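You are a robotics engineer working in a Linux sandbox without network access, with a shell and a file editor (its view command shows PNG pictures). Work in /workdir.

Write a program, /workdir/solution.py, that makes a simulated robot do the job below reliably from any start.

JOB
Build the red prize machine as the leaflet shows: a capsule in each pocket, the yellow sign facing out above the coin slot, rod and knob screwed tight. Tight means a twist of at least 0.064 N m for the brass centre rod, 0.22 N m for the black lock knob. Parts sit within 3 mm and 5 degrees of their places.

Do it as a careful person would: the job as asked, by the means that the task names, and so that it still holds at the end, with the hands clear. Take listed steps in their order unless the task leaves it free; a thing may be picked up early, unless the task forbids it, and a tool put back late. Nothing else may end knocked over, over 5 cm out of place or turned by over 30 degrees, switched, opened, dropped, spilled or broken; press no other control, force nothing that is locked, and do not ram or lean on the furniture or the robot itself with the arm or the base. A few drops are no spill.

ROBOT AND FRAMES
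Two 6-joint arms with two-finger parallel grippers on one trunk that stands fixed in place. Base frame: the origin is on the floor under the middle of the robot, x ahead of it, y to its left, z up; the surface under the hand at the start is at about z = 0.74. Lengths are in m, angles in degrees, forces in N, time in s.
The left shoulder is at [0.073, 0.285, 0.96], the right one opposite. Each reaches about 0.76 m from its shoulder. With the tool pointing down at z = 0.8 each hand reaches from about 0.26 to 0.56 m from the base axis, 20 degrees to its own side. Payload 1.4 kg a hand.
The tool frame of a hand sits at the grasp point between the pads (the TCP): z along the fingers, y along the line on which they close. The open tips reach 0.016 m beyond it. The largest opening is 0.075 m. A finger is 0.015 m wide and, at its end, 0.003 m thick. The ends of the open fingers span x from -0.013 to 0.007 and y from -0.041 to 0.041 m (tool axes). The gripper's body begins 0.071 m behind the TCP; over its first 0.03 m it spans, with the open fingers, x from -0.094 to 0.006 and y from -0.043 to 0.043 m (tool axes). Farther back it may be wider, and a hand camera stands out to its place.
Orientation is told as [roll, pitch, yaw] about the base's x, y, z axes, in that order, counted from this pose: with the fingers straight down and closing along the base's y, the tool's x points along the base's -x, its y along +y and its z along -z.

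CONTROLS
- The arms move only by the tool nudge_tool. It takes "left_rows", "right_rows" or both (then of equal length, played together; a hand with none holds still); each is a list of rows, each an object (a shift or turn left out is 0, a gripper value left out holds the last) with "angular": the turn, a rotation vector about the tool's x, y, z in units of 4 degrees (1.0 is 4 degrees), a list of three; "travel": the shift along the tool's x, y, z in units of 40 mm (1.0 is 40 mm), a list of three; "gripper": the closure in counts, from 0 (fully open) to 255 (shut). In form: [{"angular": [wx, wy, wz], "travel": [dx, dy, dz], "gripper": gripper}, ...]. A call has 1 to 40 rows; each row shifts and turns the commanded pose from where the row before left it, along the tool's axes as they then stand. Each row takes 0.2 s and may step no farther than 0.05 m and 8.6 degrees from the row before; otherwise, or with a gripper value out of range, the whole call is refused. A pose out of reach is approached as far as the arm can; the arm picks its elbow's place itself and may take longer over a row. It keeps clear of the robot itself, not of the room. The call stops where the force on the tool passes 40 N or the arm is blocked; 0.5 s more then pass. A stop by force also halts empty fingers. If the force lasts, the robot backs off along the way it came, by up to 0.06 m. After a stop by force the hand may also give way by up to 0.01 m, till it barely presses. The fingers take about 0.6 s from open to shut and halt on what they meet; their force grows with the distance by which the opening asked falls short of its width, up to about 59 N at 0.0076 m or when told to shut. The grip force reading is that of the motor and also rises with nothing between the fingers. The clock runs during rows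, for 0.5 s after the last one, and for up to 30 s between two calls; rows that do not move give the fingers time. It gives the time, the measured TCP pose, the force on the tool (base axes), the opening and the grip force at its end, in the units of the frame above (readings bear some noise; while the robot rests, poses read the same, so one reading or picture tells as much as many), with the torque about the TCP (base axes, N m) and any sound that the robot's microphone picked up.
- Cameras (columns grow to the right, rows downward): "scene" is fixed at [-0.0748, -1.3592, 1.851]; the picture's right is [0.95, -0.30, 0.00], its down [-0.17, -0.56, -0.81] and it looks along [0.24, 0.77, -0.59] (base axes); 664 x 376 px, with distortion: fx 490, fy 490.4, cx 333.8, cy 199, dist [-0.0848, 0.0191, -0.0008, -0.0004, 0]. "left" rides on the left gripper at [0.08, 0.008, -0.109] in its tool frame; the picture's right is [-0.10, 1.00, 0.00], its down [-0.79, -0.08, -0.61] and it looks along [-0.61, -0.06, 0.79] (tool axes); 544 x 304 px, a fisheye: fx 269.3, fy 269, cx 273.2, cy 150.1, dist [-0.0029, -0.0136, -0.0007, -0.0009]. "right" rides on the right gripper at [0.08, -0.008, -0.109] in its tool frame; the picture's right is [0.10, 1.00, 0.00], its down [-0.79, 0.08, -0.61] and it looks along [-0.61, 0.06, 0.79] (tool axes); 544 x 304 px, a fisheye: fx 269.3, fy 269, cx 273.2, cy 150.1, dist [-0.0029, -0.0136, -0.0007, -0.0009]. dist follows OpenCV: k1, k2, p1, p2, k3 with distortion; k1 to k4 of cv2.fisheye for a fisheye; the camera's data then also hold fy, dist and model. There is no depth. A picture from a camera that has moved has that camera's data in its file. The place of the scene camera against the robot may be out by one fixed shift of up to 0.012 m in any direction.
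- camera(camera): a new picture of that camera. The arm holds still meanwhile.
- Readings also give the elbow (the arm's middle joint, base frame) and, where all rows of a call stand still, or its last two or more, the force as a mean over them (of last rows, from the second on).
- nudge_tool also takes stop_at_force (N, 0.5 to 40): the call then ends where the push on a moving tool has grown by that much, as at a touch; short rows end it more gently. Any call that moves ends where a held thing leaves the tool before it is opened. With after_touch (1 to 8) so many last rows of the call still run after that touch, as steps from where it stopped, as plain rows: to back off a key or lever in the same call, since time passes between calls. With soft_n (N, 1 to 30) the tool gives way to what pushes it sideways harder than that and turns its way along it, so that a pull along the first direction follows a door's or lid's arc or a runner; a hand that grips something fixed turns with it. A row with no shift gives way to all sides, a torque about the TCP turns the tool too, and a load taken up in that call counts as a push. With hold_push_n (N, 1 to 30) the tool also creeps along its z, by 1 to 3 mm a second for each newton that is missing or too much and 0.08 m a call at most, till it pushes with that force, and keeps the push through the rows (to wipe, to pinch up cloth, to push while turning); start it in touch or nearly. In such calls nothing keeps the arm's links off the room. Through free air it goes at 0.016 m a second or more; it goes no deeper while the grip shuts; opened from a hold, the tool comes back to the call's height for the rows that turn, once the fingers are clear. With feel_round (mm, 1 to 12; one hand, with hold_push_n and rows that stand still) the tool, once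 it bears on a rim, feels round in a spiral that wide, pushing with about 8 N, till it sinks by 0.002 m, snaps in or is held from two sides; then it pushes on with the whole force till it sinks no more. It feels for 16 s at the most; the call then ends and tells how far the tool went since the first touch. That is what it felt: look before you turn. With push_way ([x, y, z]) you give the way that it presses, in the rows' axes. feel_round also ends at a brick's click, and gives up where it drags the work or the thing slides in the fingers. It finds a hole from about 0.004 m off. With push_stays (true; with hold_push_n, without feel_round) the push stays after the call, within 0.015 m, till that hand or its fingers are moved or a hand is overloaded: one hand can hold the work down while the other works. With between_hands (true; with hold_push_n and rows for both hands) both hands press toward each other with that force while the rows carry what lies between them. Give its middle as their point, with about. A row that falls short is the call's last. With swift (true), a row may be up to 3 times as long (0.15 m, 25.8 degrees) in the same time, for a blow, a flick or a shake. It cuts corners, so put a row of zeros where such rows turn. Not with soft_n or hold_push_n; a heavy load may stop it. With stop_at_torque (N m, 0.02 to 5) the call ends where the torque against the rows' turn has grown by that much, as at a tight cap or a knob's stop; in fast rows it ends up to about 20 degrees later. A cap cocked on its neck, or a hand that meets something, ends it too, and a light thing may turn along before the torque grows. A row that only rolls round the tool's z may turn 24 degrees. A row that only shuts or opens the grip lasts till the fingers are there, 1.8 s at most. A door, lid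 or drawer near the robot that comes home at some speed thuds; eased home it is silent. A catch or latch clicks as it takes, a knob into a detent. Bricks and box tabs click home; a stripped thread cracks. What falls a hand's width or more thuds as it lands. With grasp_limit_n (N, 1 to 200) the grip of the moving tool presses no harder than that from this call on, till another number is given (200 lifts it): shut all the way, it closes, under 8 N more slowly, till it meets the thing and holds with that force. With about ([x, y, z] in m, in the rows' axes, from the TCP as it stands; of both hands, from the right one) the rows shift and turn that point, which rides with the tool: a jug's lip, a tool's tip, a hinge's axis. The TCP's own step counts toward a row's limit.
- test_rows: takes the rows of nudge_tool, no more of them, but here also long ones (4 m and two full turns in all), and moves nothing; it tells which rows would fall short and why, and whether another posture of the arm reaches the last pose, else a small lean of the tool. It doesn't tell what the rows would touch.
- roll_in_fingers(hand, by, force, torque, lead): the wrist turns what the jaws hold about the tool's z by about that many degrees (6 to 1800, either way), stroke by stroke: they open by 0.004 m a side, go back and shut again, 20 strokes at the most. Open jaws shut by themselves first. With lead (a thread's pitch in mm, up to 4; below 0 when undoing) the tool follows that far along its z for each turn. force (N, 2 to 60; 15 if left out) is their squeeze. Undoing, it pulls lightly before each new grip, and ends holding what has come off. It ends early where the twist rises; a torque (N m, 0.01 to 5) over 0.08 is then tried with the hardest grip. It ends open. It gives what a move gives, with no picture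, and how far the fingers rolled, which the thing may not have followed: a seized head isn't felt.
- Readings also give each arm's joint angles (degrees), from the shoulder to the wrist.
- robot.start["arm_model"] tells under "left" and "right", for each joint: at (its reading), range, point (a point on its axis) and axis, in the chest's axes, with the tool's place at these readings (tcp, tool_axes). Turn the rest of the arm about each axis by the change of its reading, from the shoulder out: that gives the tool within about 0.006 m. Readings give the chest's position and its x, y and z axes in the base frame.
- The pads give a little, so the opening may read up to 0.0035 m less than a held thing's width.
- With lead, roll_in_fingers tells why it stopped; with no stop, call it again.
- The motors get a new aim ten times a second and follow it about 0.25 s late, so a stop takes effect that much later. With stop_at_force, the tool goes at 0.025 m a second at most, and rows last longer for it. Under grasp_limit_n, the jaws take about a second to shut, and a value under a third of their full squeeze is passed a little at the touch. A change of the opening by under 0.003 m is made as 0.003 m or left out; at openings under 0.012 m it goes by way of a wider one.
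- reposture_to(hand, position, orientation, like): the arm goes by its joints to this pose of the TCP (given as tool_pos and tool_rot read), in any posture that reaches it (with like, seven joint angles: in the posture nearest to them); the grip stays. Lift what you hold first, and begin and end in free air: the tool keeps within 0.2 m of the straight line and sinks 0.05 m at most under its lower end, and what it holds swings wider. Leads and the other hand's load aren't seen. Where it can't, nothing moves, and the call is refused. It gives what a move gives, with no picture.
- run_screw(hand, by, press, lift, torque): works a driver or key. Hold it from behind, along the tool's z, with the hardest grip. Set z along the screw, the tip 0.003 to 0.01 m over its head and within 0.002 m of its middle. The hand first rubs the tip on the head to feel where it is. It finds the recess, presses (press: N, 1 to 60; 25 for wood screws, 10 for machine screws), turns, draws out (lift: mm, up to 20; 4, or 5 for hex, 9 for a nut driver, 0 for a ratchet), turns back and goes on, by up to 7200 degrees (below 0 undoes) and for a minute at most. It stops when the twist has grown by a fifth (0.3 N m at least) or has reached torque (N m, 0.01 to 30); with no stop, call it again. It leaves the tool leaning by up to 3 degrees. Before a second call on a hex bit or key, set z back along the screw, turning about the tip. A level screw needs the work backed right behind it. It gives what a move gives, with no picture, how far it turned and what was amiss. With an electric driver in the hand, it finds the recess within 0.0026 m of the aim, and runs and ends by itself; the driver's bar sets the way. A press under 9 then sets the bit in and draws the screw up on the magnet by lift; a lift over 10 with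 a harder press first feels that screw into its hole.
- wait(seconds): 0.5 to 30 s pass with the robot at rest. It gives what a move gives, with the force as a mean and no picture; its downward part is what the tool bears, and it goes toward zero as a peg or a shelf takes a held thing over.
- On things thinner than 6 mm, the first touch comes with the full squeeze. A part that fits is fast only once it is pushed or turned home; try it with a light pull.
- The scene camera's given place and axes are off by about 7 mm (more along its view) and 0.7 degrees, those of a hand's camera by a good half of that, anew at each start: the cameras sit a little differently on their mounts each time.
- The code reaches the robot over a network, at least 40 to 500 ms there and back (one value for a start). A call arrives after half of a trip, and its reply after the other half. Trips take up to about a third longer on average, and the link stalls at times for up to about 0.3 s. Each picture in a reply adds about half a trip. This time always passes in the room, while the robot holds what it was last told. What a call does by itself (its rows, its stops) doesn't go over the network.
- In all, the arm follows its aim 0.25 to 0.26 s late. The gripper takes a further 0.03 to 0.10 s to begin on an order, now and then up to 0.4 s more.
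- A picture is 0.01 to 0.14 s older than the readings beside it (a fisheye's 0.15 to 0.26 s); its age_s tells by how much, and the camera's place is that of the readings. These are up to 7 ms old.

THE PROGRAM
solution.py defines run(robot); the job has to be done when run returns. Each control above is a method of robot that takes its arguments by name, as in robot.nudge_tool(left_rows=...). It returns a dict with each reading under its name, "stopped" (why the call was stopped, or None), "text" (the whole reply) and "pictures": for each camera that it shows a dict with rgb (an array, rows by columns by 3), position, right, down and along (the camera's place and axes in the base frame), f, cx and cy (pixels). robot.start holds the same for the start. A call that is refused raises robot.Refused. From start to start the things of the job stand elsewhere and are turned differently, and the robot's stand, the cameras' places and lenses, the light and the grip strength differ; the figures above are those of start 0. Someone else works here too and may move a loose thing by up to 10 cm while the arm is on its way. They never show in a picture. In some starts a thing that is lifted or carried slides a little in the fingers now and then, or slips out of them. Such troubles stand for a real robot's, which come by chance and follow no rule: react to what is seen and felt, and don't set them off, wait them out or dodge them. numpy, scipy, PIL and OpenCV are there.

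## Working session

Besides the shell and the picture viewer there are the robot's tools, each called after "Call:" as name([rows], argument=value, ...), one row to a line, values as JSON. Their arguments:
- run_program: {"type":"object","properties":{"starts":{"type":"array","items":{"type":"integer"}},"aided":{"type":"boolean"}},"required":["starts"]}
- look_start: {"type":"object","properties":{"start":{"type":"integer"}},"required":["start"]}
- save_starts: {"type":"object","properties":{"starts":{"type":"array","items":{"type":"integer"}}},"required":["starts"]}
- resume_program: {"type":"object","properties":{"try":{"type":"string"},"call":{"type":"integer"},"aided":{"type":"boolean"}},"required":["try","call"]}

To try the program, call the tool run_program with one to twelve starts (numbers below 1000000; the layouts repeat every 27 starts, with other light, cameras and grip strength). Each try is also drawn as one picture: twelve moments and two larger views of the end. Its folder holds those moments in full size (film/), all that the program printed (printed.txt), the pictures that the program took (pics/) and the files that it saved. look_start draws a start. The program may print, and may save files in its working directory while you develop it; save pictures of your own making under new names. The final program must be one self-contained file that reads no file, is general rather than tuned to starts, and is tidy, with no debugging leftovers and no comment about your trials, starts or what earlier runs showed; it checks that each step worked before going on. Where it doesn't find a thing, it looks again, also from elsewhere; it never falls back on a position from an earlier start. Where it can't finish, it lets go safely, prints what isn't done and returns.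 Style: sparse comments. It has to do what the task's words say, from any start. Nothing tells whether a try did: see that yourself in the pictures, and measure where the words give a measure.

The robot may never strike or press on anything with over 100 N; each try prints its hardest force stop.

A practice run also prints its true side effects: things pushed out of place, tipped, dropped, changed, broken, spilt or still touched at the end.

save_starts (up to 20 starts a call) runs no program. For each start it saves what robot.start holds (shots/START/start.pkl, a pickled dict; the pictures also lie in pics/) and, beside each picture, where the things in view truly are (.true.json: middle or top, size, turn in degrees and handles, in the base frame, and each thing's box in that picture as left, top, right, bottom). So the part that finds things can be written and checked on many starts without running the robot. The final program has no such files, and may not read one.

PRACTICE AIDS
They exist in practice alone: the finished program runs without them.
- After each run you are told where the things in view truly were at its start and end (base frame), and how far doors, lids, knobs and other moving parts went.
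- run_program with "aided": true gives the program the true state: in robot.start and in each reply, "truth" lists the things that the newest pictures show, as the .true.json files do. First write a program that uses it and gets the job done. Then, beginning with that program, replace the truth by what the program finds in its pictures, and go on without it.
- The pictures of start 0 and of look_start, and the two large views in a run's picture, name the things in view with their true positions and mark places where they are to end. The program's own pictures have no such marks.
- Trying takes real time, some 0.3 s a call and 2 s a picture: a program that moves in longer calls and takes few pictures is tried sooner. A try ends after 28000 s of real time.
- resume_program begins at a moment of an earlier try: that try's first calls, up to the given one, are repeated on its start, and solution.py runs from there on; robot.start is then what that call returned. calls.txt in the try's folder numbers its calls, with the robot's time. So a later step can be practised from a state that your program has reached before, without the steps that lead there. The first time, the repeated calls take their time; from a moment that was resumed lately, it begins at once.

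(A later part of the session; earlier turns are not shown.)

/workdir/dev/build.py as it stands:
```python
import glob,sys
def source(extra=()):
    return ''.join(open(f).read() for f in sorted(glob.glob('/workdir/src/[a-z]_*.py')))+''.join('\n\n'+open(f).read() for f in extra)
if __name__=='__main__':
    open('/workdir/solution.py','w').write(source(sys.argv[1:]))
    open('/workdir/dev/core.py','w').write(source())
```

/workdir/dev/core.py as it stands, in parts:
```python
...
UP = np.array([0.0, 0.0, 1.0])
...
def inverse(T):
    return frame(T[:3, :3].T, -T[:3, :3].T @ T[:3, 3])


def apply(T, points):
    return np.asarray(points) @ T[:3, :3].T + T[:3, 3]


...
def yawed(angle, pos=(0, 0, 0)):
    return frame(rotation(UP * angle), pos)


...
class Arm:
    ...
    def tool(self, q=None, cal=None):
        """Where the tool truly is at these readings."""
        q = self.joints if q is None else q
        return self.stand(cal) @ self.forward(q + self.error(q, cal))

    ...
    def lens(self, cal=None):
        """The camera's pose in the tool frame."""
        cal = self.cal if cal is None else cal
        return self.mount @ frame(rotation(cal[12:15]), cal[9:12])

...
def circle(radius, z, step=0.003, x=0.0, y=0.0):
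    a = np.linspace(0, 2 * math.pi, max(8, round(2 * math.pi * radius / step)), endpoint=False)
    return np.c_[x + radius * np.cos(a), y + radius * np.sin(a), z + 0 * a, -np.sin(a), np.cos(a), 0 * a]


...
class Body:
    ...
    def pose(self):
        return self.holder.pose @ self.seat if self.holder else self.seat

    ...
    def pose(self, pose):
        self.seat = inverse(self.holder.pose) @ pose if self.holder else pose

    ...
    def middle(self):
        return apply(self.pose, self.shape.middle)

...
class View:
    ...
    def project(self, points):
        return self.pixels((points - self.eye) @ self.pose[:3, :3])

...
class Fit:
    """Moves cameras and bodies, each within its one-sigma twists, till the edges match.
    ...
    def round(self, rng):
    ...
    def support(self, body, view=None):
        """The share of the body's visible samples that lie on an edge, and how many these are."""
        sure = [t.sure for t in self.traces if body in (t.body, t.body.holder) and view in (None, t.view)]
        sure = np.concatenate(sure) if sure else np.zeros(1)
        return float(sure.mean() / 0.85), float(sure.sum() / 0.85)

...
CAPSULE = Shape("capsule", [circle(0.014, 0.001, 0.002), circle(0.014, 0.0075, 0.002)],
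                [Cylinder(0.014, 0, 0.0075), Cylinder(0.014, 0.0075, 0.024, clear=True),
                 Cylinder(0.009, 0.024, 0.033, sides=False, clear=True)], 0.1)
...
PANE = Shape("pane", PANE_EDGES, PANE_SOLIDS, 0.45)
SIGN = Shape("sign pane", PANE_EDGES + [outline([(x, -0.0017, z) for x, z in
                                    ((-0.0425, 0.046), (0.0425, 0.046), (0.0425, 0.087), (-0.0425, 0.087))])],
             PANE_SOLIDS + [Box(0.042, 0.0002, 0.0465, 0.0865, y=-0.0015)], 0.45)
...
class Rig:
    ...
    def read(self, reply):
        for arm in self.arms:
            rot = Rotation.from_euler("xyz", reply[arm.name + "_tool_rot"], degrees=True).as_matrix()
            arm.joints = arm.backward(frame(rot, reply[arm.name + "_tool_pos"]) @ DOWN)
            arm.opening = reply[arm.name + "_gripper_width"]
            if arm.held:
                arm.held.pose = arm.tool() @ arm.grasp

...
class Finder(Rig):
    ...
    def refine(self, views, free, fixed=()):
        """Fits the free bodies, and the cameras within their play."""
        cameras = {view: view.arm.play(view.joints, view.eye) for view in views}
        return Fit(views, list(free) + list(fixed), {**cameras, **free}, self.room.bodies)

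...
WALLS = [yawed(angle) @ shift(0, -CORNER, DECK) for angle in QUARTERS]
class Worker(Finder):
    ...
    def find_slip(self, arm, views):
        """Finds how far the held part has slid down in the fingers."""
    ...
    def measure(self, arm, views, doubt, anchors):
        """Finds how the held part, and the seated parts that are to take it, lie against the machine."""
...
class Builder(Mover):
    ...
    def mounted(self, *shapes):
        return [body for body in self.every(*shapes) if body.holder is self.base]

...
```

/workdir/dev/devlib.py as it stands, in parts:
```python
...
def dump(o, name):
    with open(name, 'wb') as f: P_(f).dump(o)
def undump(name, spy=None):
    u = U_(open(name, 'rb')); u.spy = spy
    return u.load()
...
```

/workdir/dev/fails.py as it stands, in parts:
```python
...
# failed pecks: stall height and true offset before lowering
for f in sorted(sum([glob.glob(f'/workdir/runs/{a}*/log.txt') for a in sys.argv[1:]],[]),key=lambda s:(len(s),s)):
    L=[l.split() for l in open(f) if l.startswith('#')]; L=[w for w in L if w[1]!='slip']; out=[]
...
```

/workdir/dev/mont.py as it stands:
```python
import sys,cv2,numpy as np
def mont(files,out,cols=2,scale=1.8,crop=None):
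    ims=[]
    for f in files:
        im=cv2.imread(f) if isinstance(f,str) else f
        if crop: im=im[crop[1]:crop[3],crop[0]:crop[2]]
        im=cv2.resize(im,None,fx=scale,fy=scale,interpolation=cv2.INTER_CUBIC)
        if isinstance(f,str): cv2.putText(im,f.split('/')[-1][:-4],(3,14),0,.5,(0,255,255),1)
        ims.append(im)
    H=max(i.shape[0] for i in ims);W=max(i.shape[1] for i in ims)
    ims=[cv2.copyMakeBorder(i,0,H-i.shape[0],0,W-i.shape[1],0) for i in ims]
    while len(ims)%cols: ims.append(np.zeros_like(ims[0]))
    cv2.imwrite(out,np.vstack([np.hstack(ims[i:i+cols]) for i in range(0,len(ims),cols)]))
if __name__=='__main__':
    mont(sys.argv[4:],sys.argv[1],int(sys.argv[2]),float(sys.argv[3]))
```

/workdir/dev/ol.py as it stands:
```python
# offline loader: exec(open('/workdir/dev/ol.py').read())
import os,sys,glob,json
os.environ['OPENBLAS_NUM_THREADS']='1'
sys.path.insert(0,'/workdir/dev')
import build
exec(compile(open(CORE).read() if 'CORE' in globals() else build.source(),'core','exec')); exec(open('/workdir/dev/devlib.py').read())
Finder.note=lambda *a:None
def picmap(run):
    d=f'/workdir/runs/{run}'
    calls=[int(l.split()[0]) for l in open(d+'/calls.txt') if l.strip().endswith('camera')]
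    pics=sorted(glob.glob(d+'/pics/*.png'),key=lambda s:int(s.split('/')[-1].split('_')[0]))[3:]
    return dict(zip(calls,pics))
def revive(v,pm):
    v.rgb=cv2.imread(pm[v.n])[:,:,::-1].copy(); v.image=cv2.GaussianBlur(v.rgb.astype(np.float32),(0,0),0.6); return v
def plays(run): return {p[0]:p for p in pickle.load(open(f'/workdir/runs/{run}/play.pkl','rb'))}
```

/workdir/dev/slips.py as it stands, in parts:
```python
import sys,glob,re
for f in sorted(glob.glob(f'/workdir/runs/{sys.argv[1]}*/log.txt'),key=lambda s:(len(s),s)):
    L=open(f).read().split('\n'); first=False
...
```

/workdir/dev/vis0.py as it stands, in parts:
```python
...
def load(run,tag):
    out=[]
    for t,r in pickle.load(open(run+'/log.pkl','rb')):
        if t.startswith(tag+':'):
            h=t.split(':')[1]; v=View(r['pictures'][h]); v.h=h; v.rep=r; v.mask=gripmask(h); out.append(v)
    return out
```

View /tmp/m.png

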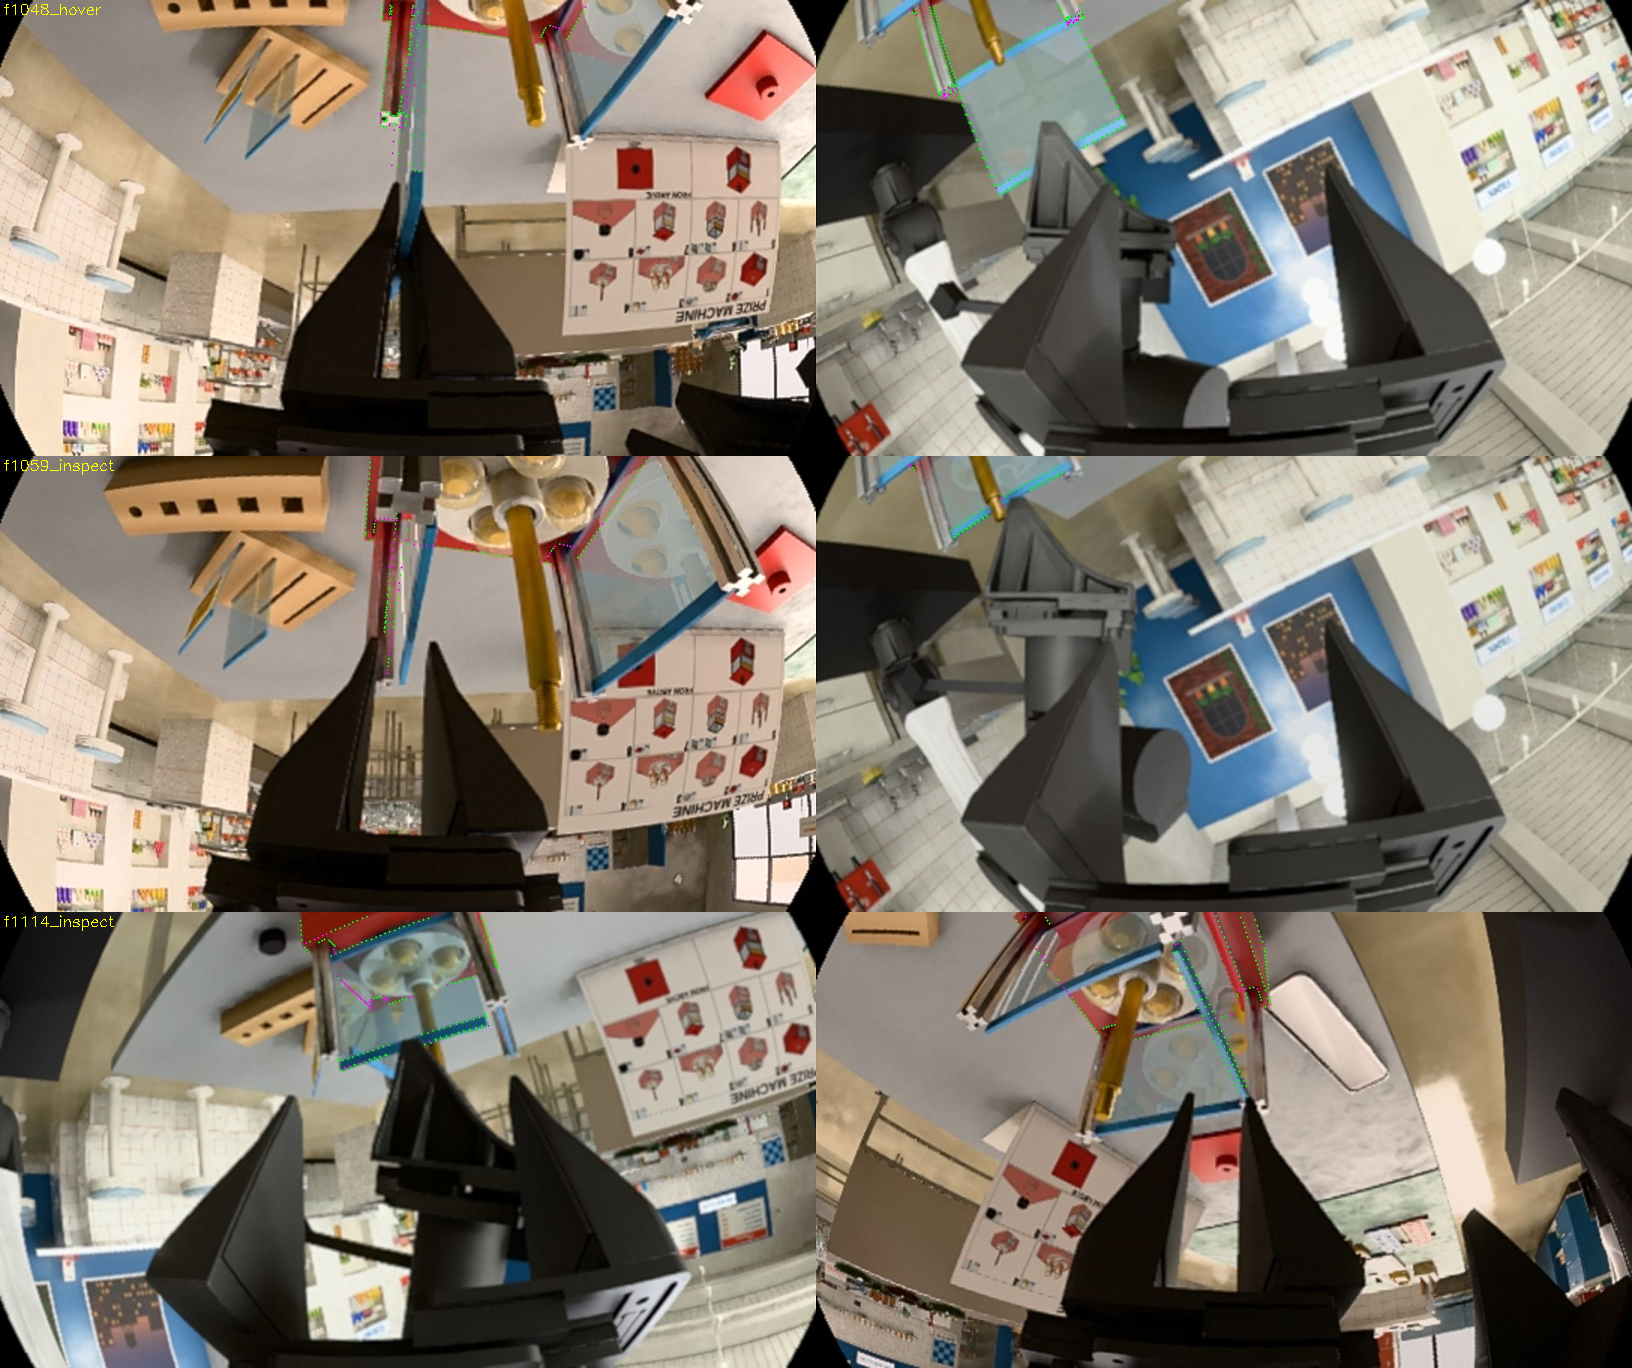

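```bash
cd /workdir && cat > dev/mkset.py <<'EOF'
import sys
CORE=f'/workdir/dev/core{sys.argv[1]}.py'
exec(open('/workdir/dev/ol.py').read())
out=[]
for d in sorted(glob.glob(f'/workdir/runs/{sys.argv[1]}*')):
    run=d.split('/')[-1]; pm=picmap(run); L=[l.split() for l in open(d+'/log.txt') if l.startswith('#')]
    first=False
    for i,w in enumerate(L):
        if w[1]=='fetch': first=True
        if w[1]=='slip' and L[i+1][1]=='hover':
            h=L[i+1]; n=int(w[0][1:]); second=L[i-1][1]=='slip'; later=L[i-1][1]=='hover'
            if 'err' in h:
                rig,(arm,views)=undump(d+f'/s{n:04d}.pkl')
                for v in views: revive(v,pm)
                part=arm.held
                # the seat: nearest one
                rel=inverse(rig.base.pose)@part.pose
                seat=min([wl@yawed(a) for wl in WALLS for a in (0,math.pi)],key=lambda s:np.linalg.norm((s-rel)[:2,3])+0.01*np.linalg.norm((s-rel)[:2,:2])) if part.shape in (PANE,SIGN) else None
                anchors=rig.anchors(part,seat)
                rig.find_slip(arm,views); fit=rig.measure(arm,views,3.0 if second or later else 1.0,anchors)
                sup=' '.join('%.2f/%d' % fit.support(part, v) for v in views)
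                e=h.index('err'); err=np.array([float(x) for x in h[e+1:e+4]])/1e3
                if sup in ' '.join(h):
                    out.append(dict(run=run,n=n,first=first,fallback=second or later,name=part.name,seat=seat,true=apply(inverse(rig.base.pose),part.middle)+err,err=err,tilt=float(h[-1]),base=[fit.support(rig.base,v) for v in views],part=[fit.support(part,v) for v in views]))
                else: print('mismatch',run,n,sup,h[2:6])
            first=False
pickle.dump(out,open(f'/workdir/dev/set{sys.argv[1]}.pkl','wb')); print(len(out))
EOF
time python3 dev/mkset.py 028 | tail -5
```

```text
273
real	2m6.789s
user	2m5.371s
sys	0m0.908s
```

```bash
cd /workdir && cat > /tmp/a.py <<'EOF'
import pickle,numpy as np
np.set_printoptions(suppress=True,precision=2,linewidth=200)
S=pickle.load(open('dev/set028.pkl','rb'))
for name in ('wheel','capsule','rod','post','pane','sign pane','lid'):
    for lo,hi in ((0,30),(30,80),(80,150),(150,999)):
        s=[x for x in S if x['name']==name and lo<=x['base'][1][1]<hi]
        if s:
            e=np.array([x['err'] for x in s])*1e3; h=np.hypot(e[:,0],e[:,1])
            print('%-10s'%name,lo,hi,len(s),'med xy %.1f p90 %.1f  z med %.1f p90 %.1f'%(np.median(h),np.percentile(h,90),np.median(e[:,2]),np.percentile(abs(e[:,2]),90)),'own base %.0f'%np.median([x['base'][0][1] for x in s]))
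for x in S:
    if np.linalg.norm(x['err'][:2])>0.0018 or abs(x['err'][2])>0.003: print(x['run'][9:],x['n'],x['name'],'F'*x['first'],'fb'*x['fallback'],x['err']*1e3,x['tilt'],np.array(x['base'])[:,1].round(),np.array(x['part']).ravel())
EOF
python3 /tmp/a.py
```

```text
wheel      80 150 1 med xy 1.7 p90 1.7  z med -0.4 p90 0.4 own base 54
wheel      150 999 12 med xy 0.6 p90 0.9  z med 0.1 p90 0.8 own base 65
capsule    150 999 78 med xy 0.8 p90 1.7  z med -0.6 p90 5.8 own base 288
rod        80 150 5 med xy 0.4 p90 1.0  z med -1.1 p90 1.4 own base 111
rod        150 999 24 med xy 0.8 p90 4.1  z med -0.6 p90 5.6 own base 108
post       30 80 1 med xy 1.0 p90 1.0  z med -1.2 p90 1.2 own base 111
post       80 150 37 med xy 1.1 p90 1.8  z med -0.7 p90 1.7 own base 73
post       150 999 25 med xy 0.7 p90 1.3  z med -0.4 p90 2.8 own base 69
pane       80 150 6 med xy 0.5 p90 0.8  z med 0.2 p90 0.7 own base 86
pane       150 999 63 med xy 1.0 p90 2.7  z med -0.1 p90 1.4 own base 99
sign pane  150 999 8 med xy 1.1 p90 1.5  z med -0.6 p90 1.4 own base 72
lid        0 30 3 med xy 1.2 p90 1.3  z med -1.1 p90 1.3 own base 0
lid        30 80 7 med xy 1.1 p90 1.4  z med -1.2 p90 1.5 own base 0
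lid        80 150 1 med xy 0.2 p90 0.2  z med -1.6 p90 1.6 own base 0
lid        150 999 1 med xy 0.2 p90 0.2  z med -1.9 p90 1.9 own base 0
0 621 pane F  [-0.3 -2.2  0.4] 1.0 [ 71. 299.] [ 0.71 35.63  0.73 93.22]
11 304 capsule  fb [ 0.  -1.   5.6] 2.0 [290. 423.] [ 0.48 17.46  0.61 17.04]
11 310 capsule  fb [-0.4 -1.7 17.4] 1.0 [301. 437.] [0.51 3.04 0.5  2.99]
11 810 pane   [2.3 1.5 1.1] 0.0 [ 98. 212.] [  0.65  31.     0.78 100.11]
11 891 pane   [-0.3  2.2 -1.4] 0.0 [101. 207.] [ 0.69 29.61  0.77 90.65]
11 907 pane   [ 0.7  2.  -1.2] 2.0 [ 92. 220.] [ 0.73 33.67  0.78 91.09]
12 443 capsule F fb [ 0.2 -0.6  5.3] 0.0 [315. 349.] [ 0.47 38.25  0.51 40.44]
12 450 capsule  fb [-0.  -1.7 15.8] 3.0 [307. 313.] [ 0.5  28.22  0.72 40.07]
12 495 capsule  fb [-2.5  0.3 10.3] 3.0 [220. 364.] [ 0.45  7.63  0.66 26.99]
12 608 rod F fb [-1.8  3.3 13.5] 1.0 [ 89. 249.] [ 0.27 21.53  0.68 44.17]
12 614 rod  fb [-0.9  4.   4.6] 3.0 [ 94. 248.] [ 0.48 40.97  0.66 39.18]
12 618 rod  fb [-0.6  4.   5.2] 2.0 [ 96. 247.] [ 0.45 39.85  0.55 31.67]
12 621 rod  fb [-1.1  4.   5.8] 5.0 [ 93. 246.] [ 0.47 40.52  0.62 36.54]
12 628 rod   [-0.8  4.   6.9] 4.0 [ 91. 246.] [ 0.52 44.92  0.68 40.85]
13 561 post F  [-1.8 -0.2 -0.5] 0.0 [145. 105.] [ 0.86 43.67  0.85 52.91]
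13 584 post   [-1.8  0.1 -0.4] 1.0 [140. 117.] [ 0.85 54.95  0.84 49.48]
15 288 capsule F fb [-0.1 -2.4  3.7] 0.0 [263. 389.] [ 0.64 48.31  0.36 24.81]
17 239 capsule  fb [-1.7 -0.6 10.6] 3.0 [271. 333.] [ 0.53 13.26  0.69 37.79]
17 244 capsule  fb [-2.5 -3.4 18.6] 1.0 [277. 330.] [ 0.51 16.41  0.64 35.73]
17 615 post   [-0.2 -0.3  8.4] 0.0 [133. 190.] [ 0.76 54.3   0.84 47.92]
17 636 post   [ 0.7 -0.5  4.4] 0.0 [ 92. 132.] [ 0.69 55.26  0.75 52.74]
21 160 capsule  fb [0.7 0.1 6.4] 5.0 [323. 369.] [ 0.51 28.87  0.74 39.8 ]
21 163 capsule  fb [-0.9  0.1 17.7] 3.0 [329. 375.] [ 0.47 26.21  0.79 43.72]
21 442 post F  [1.4 3.2 1.1] 1.0 [ 0. 91.] [ 0.97 62.76  0.7  59.4 ]
21 488 post   [-0.4  0.8  8.2] 0.0 [ 25. 184.] [ 0.88 57.34  0.79 67.42]
21 662 pane   [ 1.9 -1.4  1.2] 1.0 [ 84. 297.] [ 0.57 28.45  0.88 88.69]
21 704 pane   [ 2.4 -1.3  0.3] 2.0 [ 89. 306.] [ 0.56 27.28  0.84 95.47]
21 716 pane   [ 3.7 -2.6  1.1] 2.0 [ 58. 310.] [ 0.55 27.27  0.78 86.65]
21 729 pane   [ 3.3 -2.4  1.7] 2.0 [ 92. 361.] [ 0.65 33.69  0.8  88.99]
21 742 pane   [ 3.7 -2.4  1.7] 2.0 [ 97. 376.] [ 0.64 33.04  0.84 93.93]
26 751 pane F  [-2.4 -0.  -1.4] 1.0 [ 42. 253.] [ 0.8  32.2   0.83 89.26]
26 770 pane   [-2.6 -0.1 -1. ] 0.0 [ 55. 257.] [  0.8   32.74   0.83 106.59]
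26 793 pane   [-2.1  0.8 -0.9] 1.0 [ 65. 184.] [ 0.89 36.56  0.85 96.51]
26 816 pane   [-2.1  0.4 -1. ] 2.0 [ 81. 182.] [ 0.82 33.81  0.79 94.42]
26 841 pane   [-2.4 -2.  -1. ] 2.0 [ 76. 312.] [ 0.86 35.12  0.83 92.63]
7 652 pane   [ 2.4 -1.6  1.3] 1.0 [112. 303.] [ 0.69 54.05  0.76 97.85]
7 674 pane   [ 2.3 -1.   1.1] 1.0 [106. 316.] [  0.72  55.42   0.89 113.4 ]
7 684 pane   [ 2.6 -1.9  1.2] 1.0 [ 93. 327.] [  0.67  44.54   0.87 116.51]
8 327 capsule  fb [ 1.4 -1.3 12.5] 2.0 [281. 321.] [ 0.55 15.97  0.94 30.01]
8 510 post   [-0.7  0.6  8.6] 2.0 [ 60. 111.] [ 0.78 47.59  0.81 49.14]
8 698 post   [ 0.3  6.4 -1. ] 1.0 [124. 105.] [ 0.83 35.67  0.92 55.27]
8 712 post   [-0.4  6.9  3.3] 1.0 [122. 104.] [ 0.69 37.15  0.61 39.27]
```

```bash
cd /workdir && cat >> dev/ol.py <<'EOF'
from mont import mont
_pm={}
def snap(run,n):
    rig,(arm,views)=undump(f'/workdir/runs/{run}/s{n:04d}.pkl')
    if run not in _pm: _pm[run]=picmap(run)
    for v in views: revive(v,_pm[run])
    return rig,arm,views
def zoom(fit,v,centre,half=(60,75),sc=3,dots=True,label=''):
    u=v.project(centre); x0=int(np.clip(u[0]-half[0],0,544-2*half[0])); y0=int(np.clip(u[1]-half[1],0,304-2*half[1]))
    im=cv2.resize(v.rgb[y0:y0+2*half[1],x0:x0+2*half[0],::-1],None,fx=sc,fy=sc,interpolation=cv2.INTER_CUBIC)
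    for t in fit.traces if dots else ():
        if t.view is v:
            for p,s in zip(v.project(apply(t.body.pose,t.local)),t.sure): cv2.circle(im,tuple(int(round(a)) for a in (p-[x0,y0]+.5)*sc-.5),1,(0,255,0) if s>.4 else (255,0,255),-1)
    cv2.putText(im,label,(3,14),0,.5,(0,255,255),1)
    return im
EOF
cat > /tmp/a.py <<'EOF'
exec(open('/workdir/dev/ol.py').read())
S={(int(x['run'][9:]),x['n']):x for x in pickle.load(open('dev/set028.pkl','rb'))}; ims=[]
for k in ((21,716),(7,674),(26,751),(8,698),(17,615),(13,561)):
    x=S[k]; rig,arm,views=snap(x['run'],x['n']); part=arm.held
    rig.find_slip(arm,views); fit=rig.measure(arm,views,1.0,rig.anchors(part,x['seat']))
    for v in views: ims.append(zoom(fit,v,0.6*part.middle+0.4*part.pos,(80,90),2.5,label=str(k)+str((x['err']*1e3).round(1))))
mont(ims,'/tmp/m.png',4,1.0)
EOF
python3 /tmp/a.py
```

```text
(no output)
```

View /tmp/m.png

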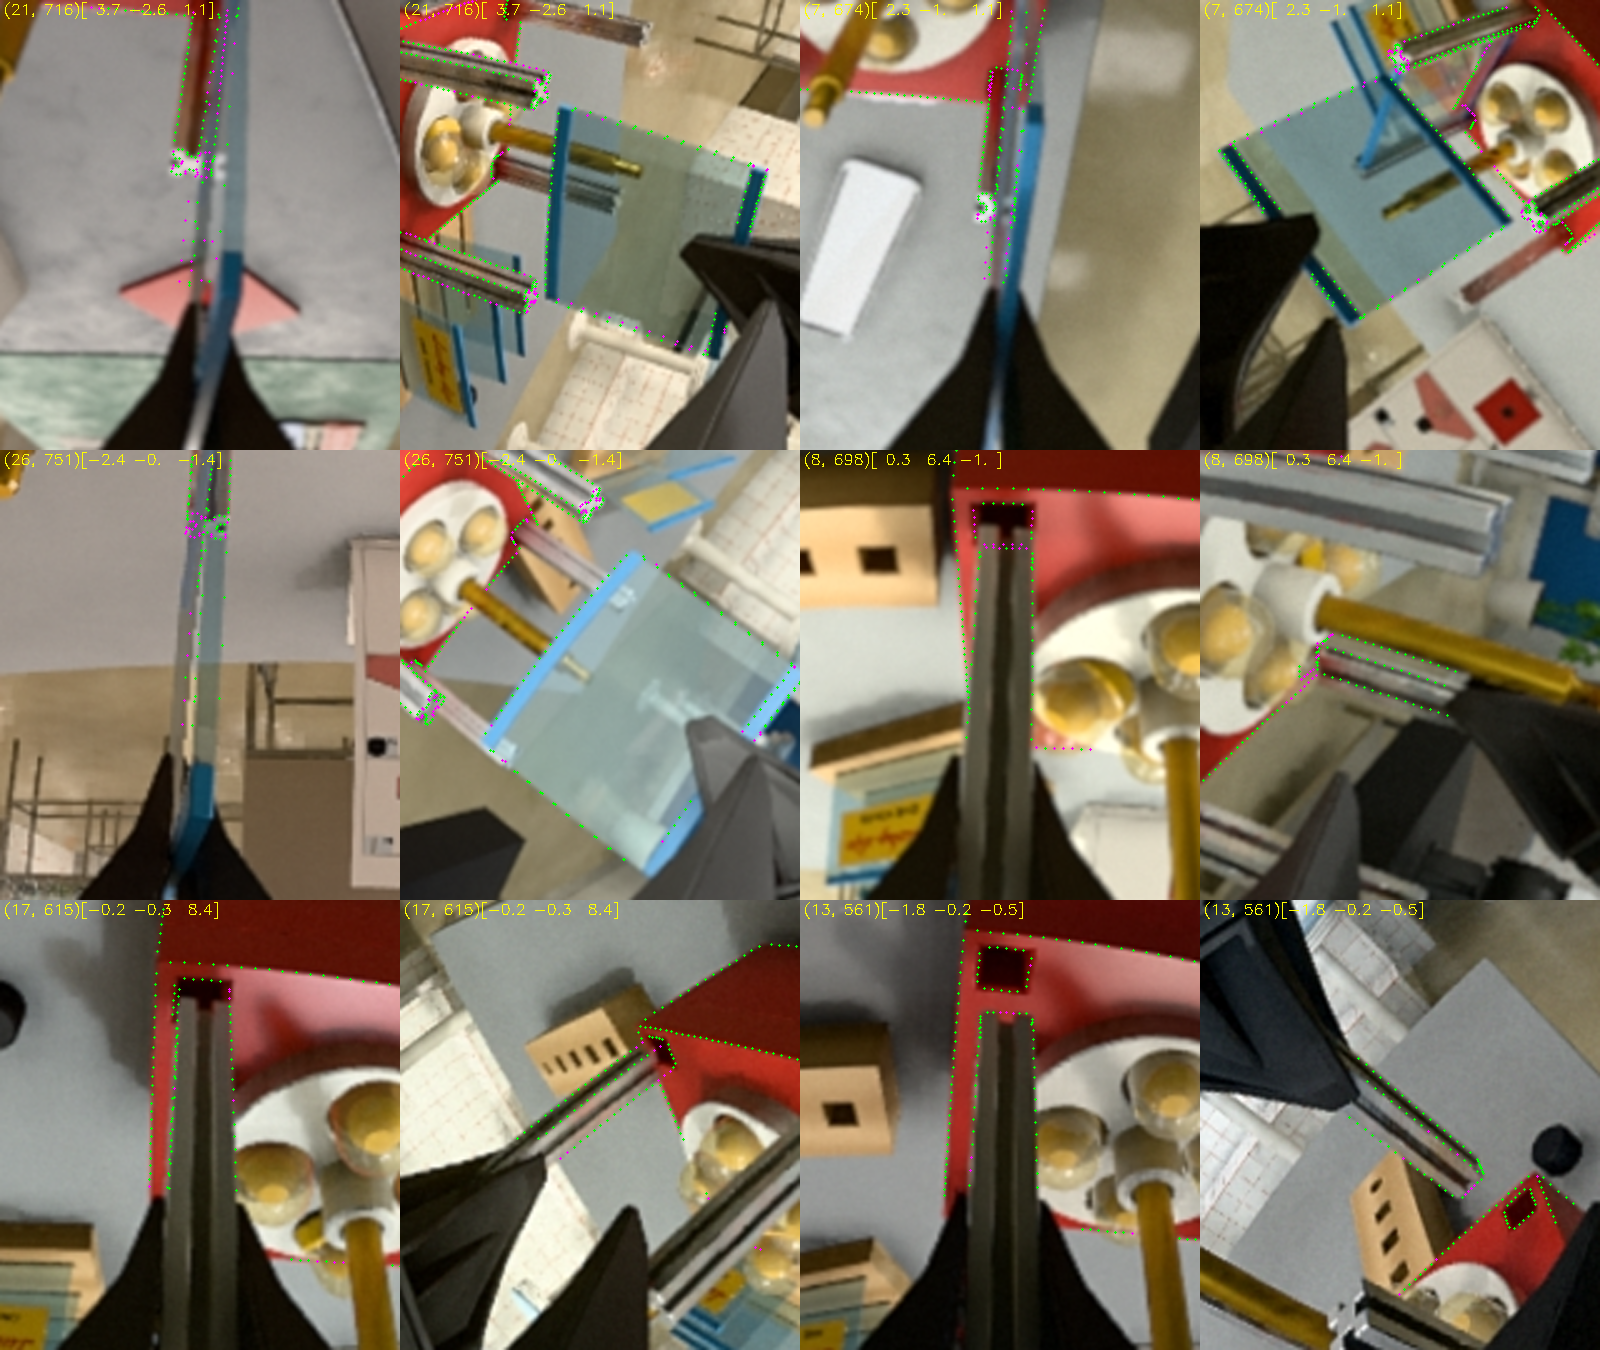

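```bash
cd /workdir && cat > /tmp/a.py <<'EOF'
exec(open('/workdir/dev/ol.py').read())
import collections
S=pickle.load(open('dev/set028.pkl','rb')); D=collections.defaultdict(list)
for x in S:
    rig,arm,views=snap(x['run'],x['n']); part=arm.held
    t=apply(rig.base.pose,x['true'])
    y0=apply(inverse(arm.tool()),t)-apply(arm.source.grasp,part.shape.middle)
    fit=rig.refine(views,{},[rig.base])
    T=views[0].pose@inverse(arm.lens())
    y1=apply(inverse(T),t)-apply(arm.source.grasp,part.shape.middle)
    e=(inverse(T)@rig.base.pose)[:3,:3]@x['err']
    y0[1]=apply(inverse(arm.tool()),t)[1]; y1[1]=apply(inverse(T),t)[1]
    D[x['name'].replace('sign ','')].append((int(x['run'][9:]),*(y0*1e3),*(y1*1e3),*(e*1e3),x['first']))
for k,v in D.items():
    v=np.array(v); print(k,len(v),'median abs: kin',np.median(abs(v[:,1:4]),0),'cam',np.median(abs(v[:,4:7]),0),'fit',np.median(abs(v[:,7:10]),0),'p90',np.percentile(abs(v[:,1:10]),90,0))
    print('   y by start',' '.join('%d: %.1f±%.1f'%(s,v[v[:,0]==s,5].mean(),v[v[:,0]==s,5].std()) for s in np.unique(v[:,0])))
    print('   mean cam',np.median(v[:,4:7],0),'fit',np.median(v[:,7:10],0))
EOF
time python3 /tmp/a.py
```

```text
wheel 13 median abs: kin [1.25 1.09 0.58] cam [0.96 0.45 0.9 ] fit [0.5  0.44 0.4 ] p90 [1.68 1.78 1.51 1.7  1.13 1.68 0.85 1.11 0.63]
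   y by start 0: 0.5±0.0 5: -0.1±0.0 7: 1.0±0.0 8: 0.1±0.0 11: -1.3±0.0 12: -0.5±0.0 13: 0.3±0.0 15: 0.2±0.0 17: 0.9±0.2 21: 0.2±0.0 26: -0.2±0.0
   mean cam [ 0.73  0.24 -0.9 ] fit [-0.5   0.06 -0.21]
capsule 78 median abs: kin [1.67 0.61 1.11] cam [1.5  0.34 1.23] fit [0.59 0.42 0.75] p90 [3.56 1.56 2.85 3.68 0.81 3.05 3.31 1.16 4.85]
   y by start 0: 0.2±0.2 5: 0.8±0.6 7: 0.1±0.2 8: 0.2±0.3 11: 0.3±0.3 12: 0.3±0.4 13: 0.4±0.4 15: 0.1±0.5 17: 0.7±0.3 21: -0.2±0.4 26: -0.0±0.4
   mean cam [ 1.4   0.2  -1.19] fit [ 0.24 -0.15  0.53]
rod 29 median abs: kin [0.58 0.37 0.78] cam [0.68 0.34 0.86] fit [0.32 0.6  1.13] p90 [8.22 1.17 5.75 8.28 0.73 5.51 0.9  2.95 5.9 ]
   y by start 0: -0.3±0.0 5: -0.7±0.0 7: -0.2±0.0 8: 0.6±0.0 11: -0.8±0.0 12: -0.1±0.2 13: 0.2±0.0 15: -0.4±0.3 17: 0.4±0.0 21: 0.0±0.0 26: -0.6±0.0
   mean cam [-0.23 -0.2  -0.12] fit [ 0.17 -0.33  0.79]
post 63 median abs: kin [0.81 0.74 0.52] cam [0.83 0.51 0.5 ] fit [0.64 0.5  0.77] p90 [2.33 1.73 1.28 2.32 1.3  1.2  1.56 1.18 2.38]
   y by start 0: 0.4±0.4 5: -0.8±0.3 7: -0.3±0.5 8: 0.2±0.4 11: -0.4±0.5 13: -0.3±0.8 17: 1.0±0.7 21: -0.7±1.3 26: -0.1±0.4
   mean cam [-0.26  0.04 -0.01] fit [ 0.17 -0.25  0.53]
pane 77 median abs: kin [1.   0.61 0.75] cam [1.02 0.71 0.64] fit [0.55 0.6  0.41] p90 [2.71 1.76 2.74 2.52 1.51 2.98 1.89 2.33 1.22]
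   y by start 0: 0.2±0.6 5: -0.9±0.3 7: -0.5±0.6 8: -0.2±0.6 11: -0.6±1.2 13: -0.2±0.3 17: -0.9±0.8 21: 0.1±0.6 26: -0.9±0.8
   mean cam [ 0.78 -0.53  0.21] fit [0.08 0.1  0.18]
lid 12 median abs: kin [0.96 0.64 0.77] cam [0.6  0.57 0.83] fit [0.32 0.84 1.22] p90 [2.1  1.16 1.89 2.05 1.22 1.87 1.03 1.3  1.6 ]
   y by start 0: 0.2±0.0 5: -0.8±0.0 7: 1.2±0.0 11: 0.8±0.0 13: 1.1±0.0 17: 0.4±0.8 21: -0.1±0.3 26: -1.0±0.0
   mean cam [-0.18  0.16 -0.25] fit [ 0.31 -0.54  1.22]
knob 1 median abs: kin [2.1  0.25 0.14] cam [1.99 0.36 0.3 ] fit [1.54 0.09 0.71] p90 [2.1  0.25 0.14 1.99 0.36 0.3  1.54 0.09 0.71]
   y by start 26: -0.4±0.0
   mean cam [ 1.99 -0.36 -0.3 ] fit [1.54 0.09 0.71]
real	0m14.658s
user	0m14.168s
sys	0m0.476s
```

```bash
cd /workdir && cat > /tmp/a.py <<'EOF'
exec(open('/workdir/dev/ol.py').read())
S=pickle.load(open('dev/set028.pkl','rb')); ims=[]; seen=set()
for x in S:
    if x['name']!='capsule' or not x['first'] or x['run'] in seen or len(seen)>=6: continue
    rig,arm,views=snap(x['run'],x['n']); part=arm.held
    if len(rig.mounted(CAPSULE))<3: continue
    seen.add(x['run'])
    part.pose=yawed(0,apply(rig.base.pose,x['true'])-UP*part.shape.middle[2])
    fit=rig.refine(views,{},[rig.base]); fit=Fit(views,[part],{},rig.room.bodies)
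    for v in views: ims.append(zoom(fit,v,part.pos-UP*0.015,(50,55),4,label=x['run']))
mont(ims,'/tmp/m.png',4,1.0)
EOF
python3 /tmp/a.py
```

```text
(no output)
```

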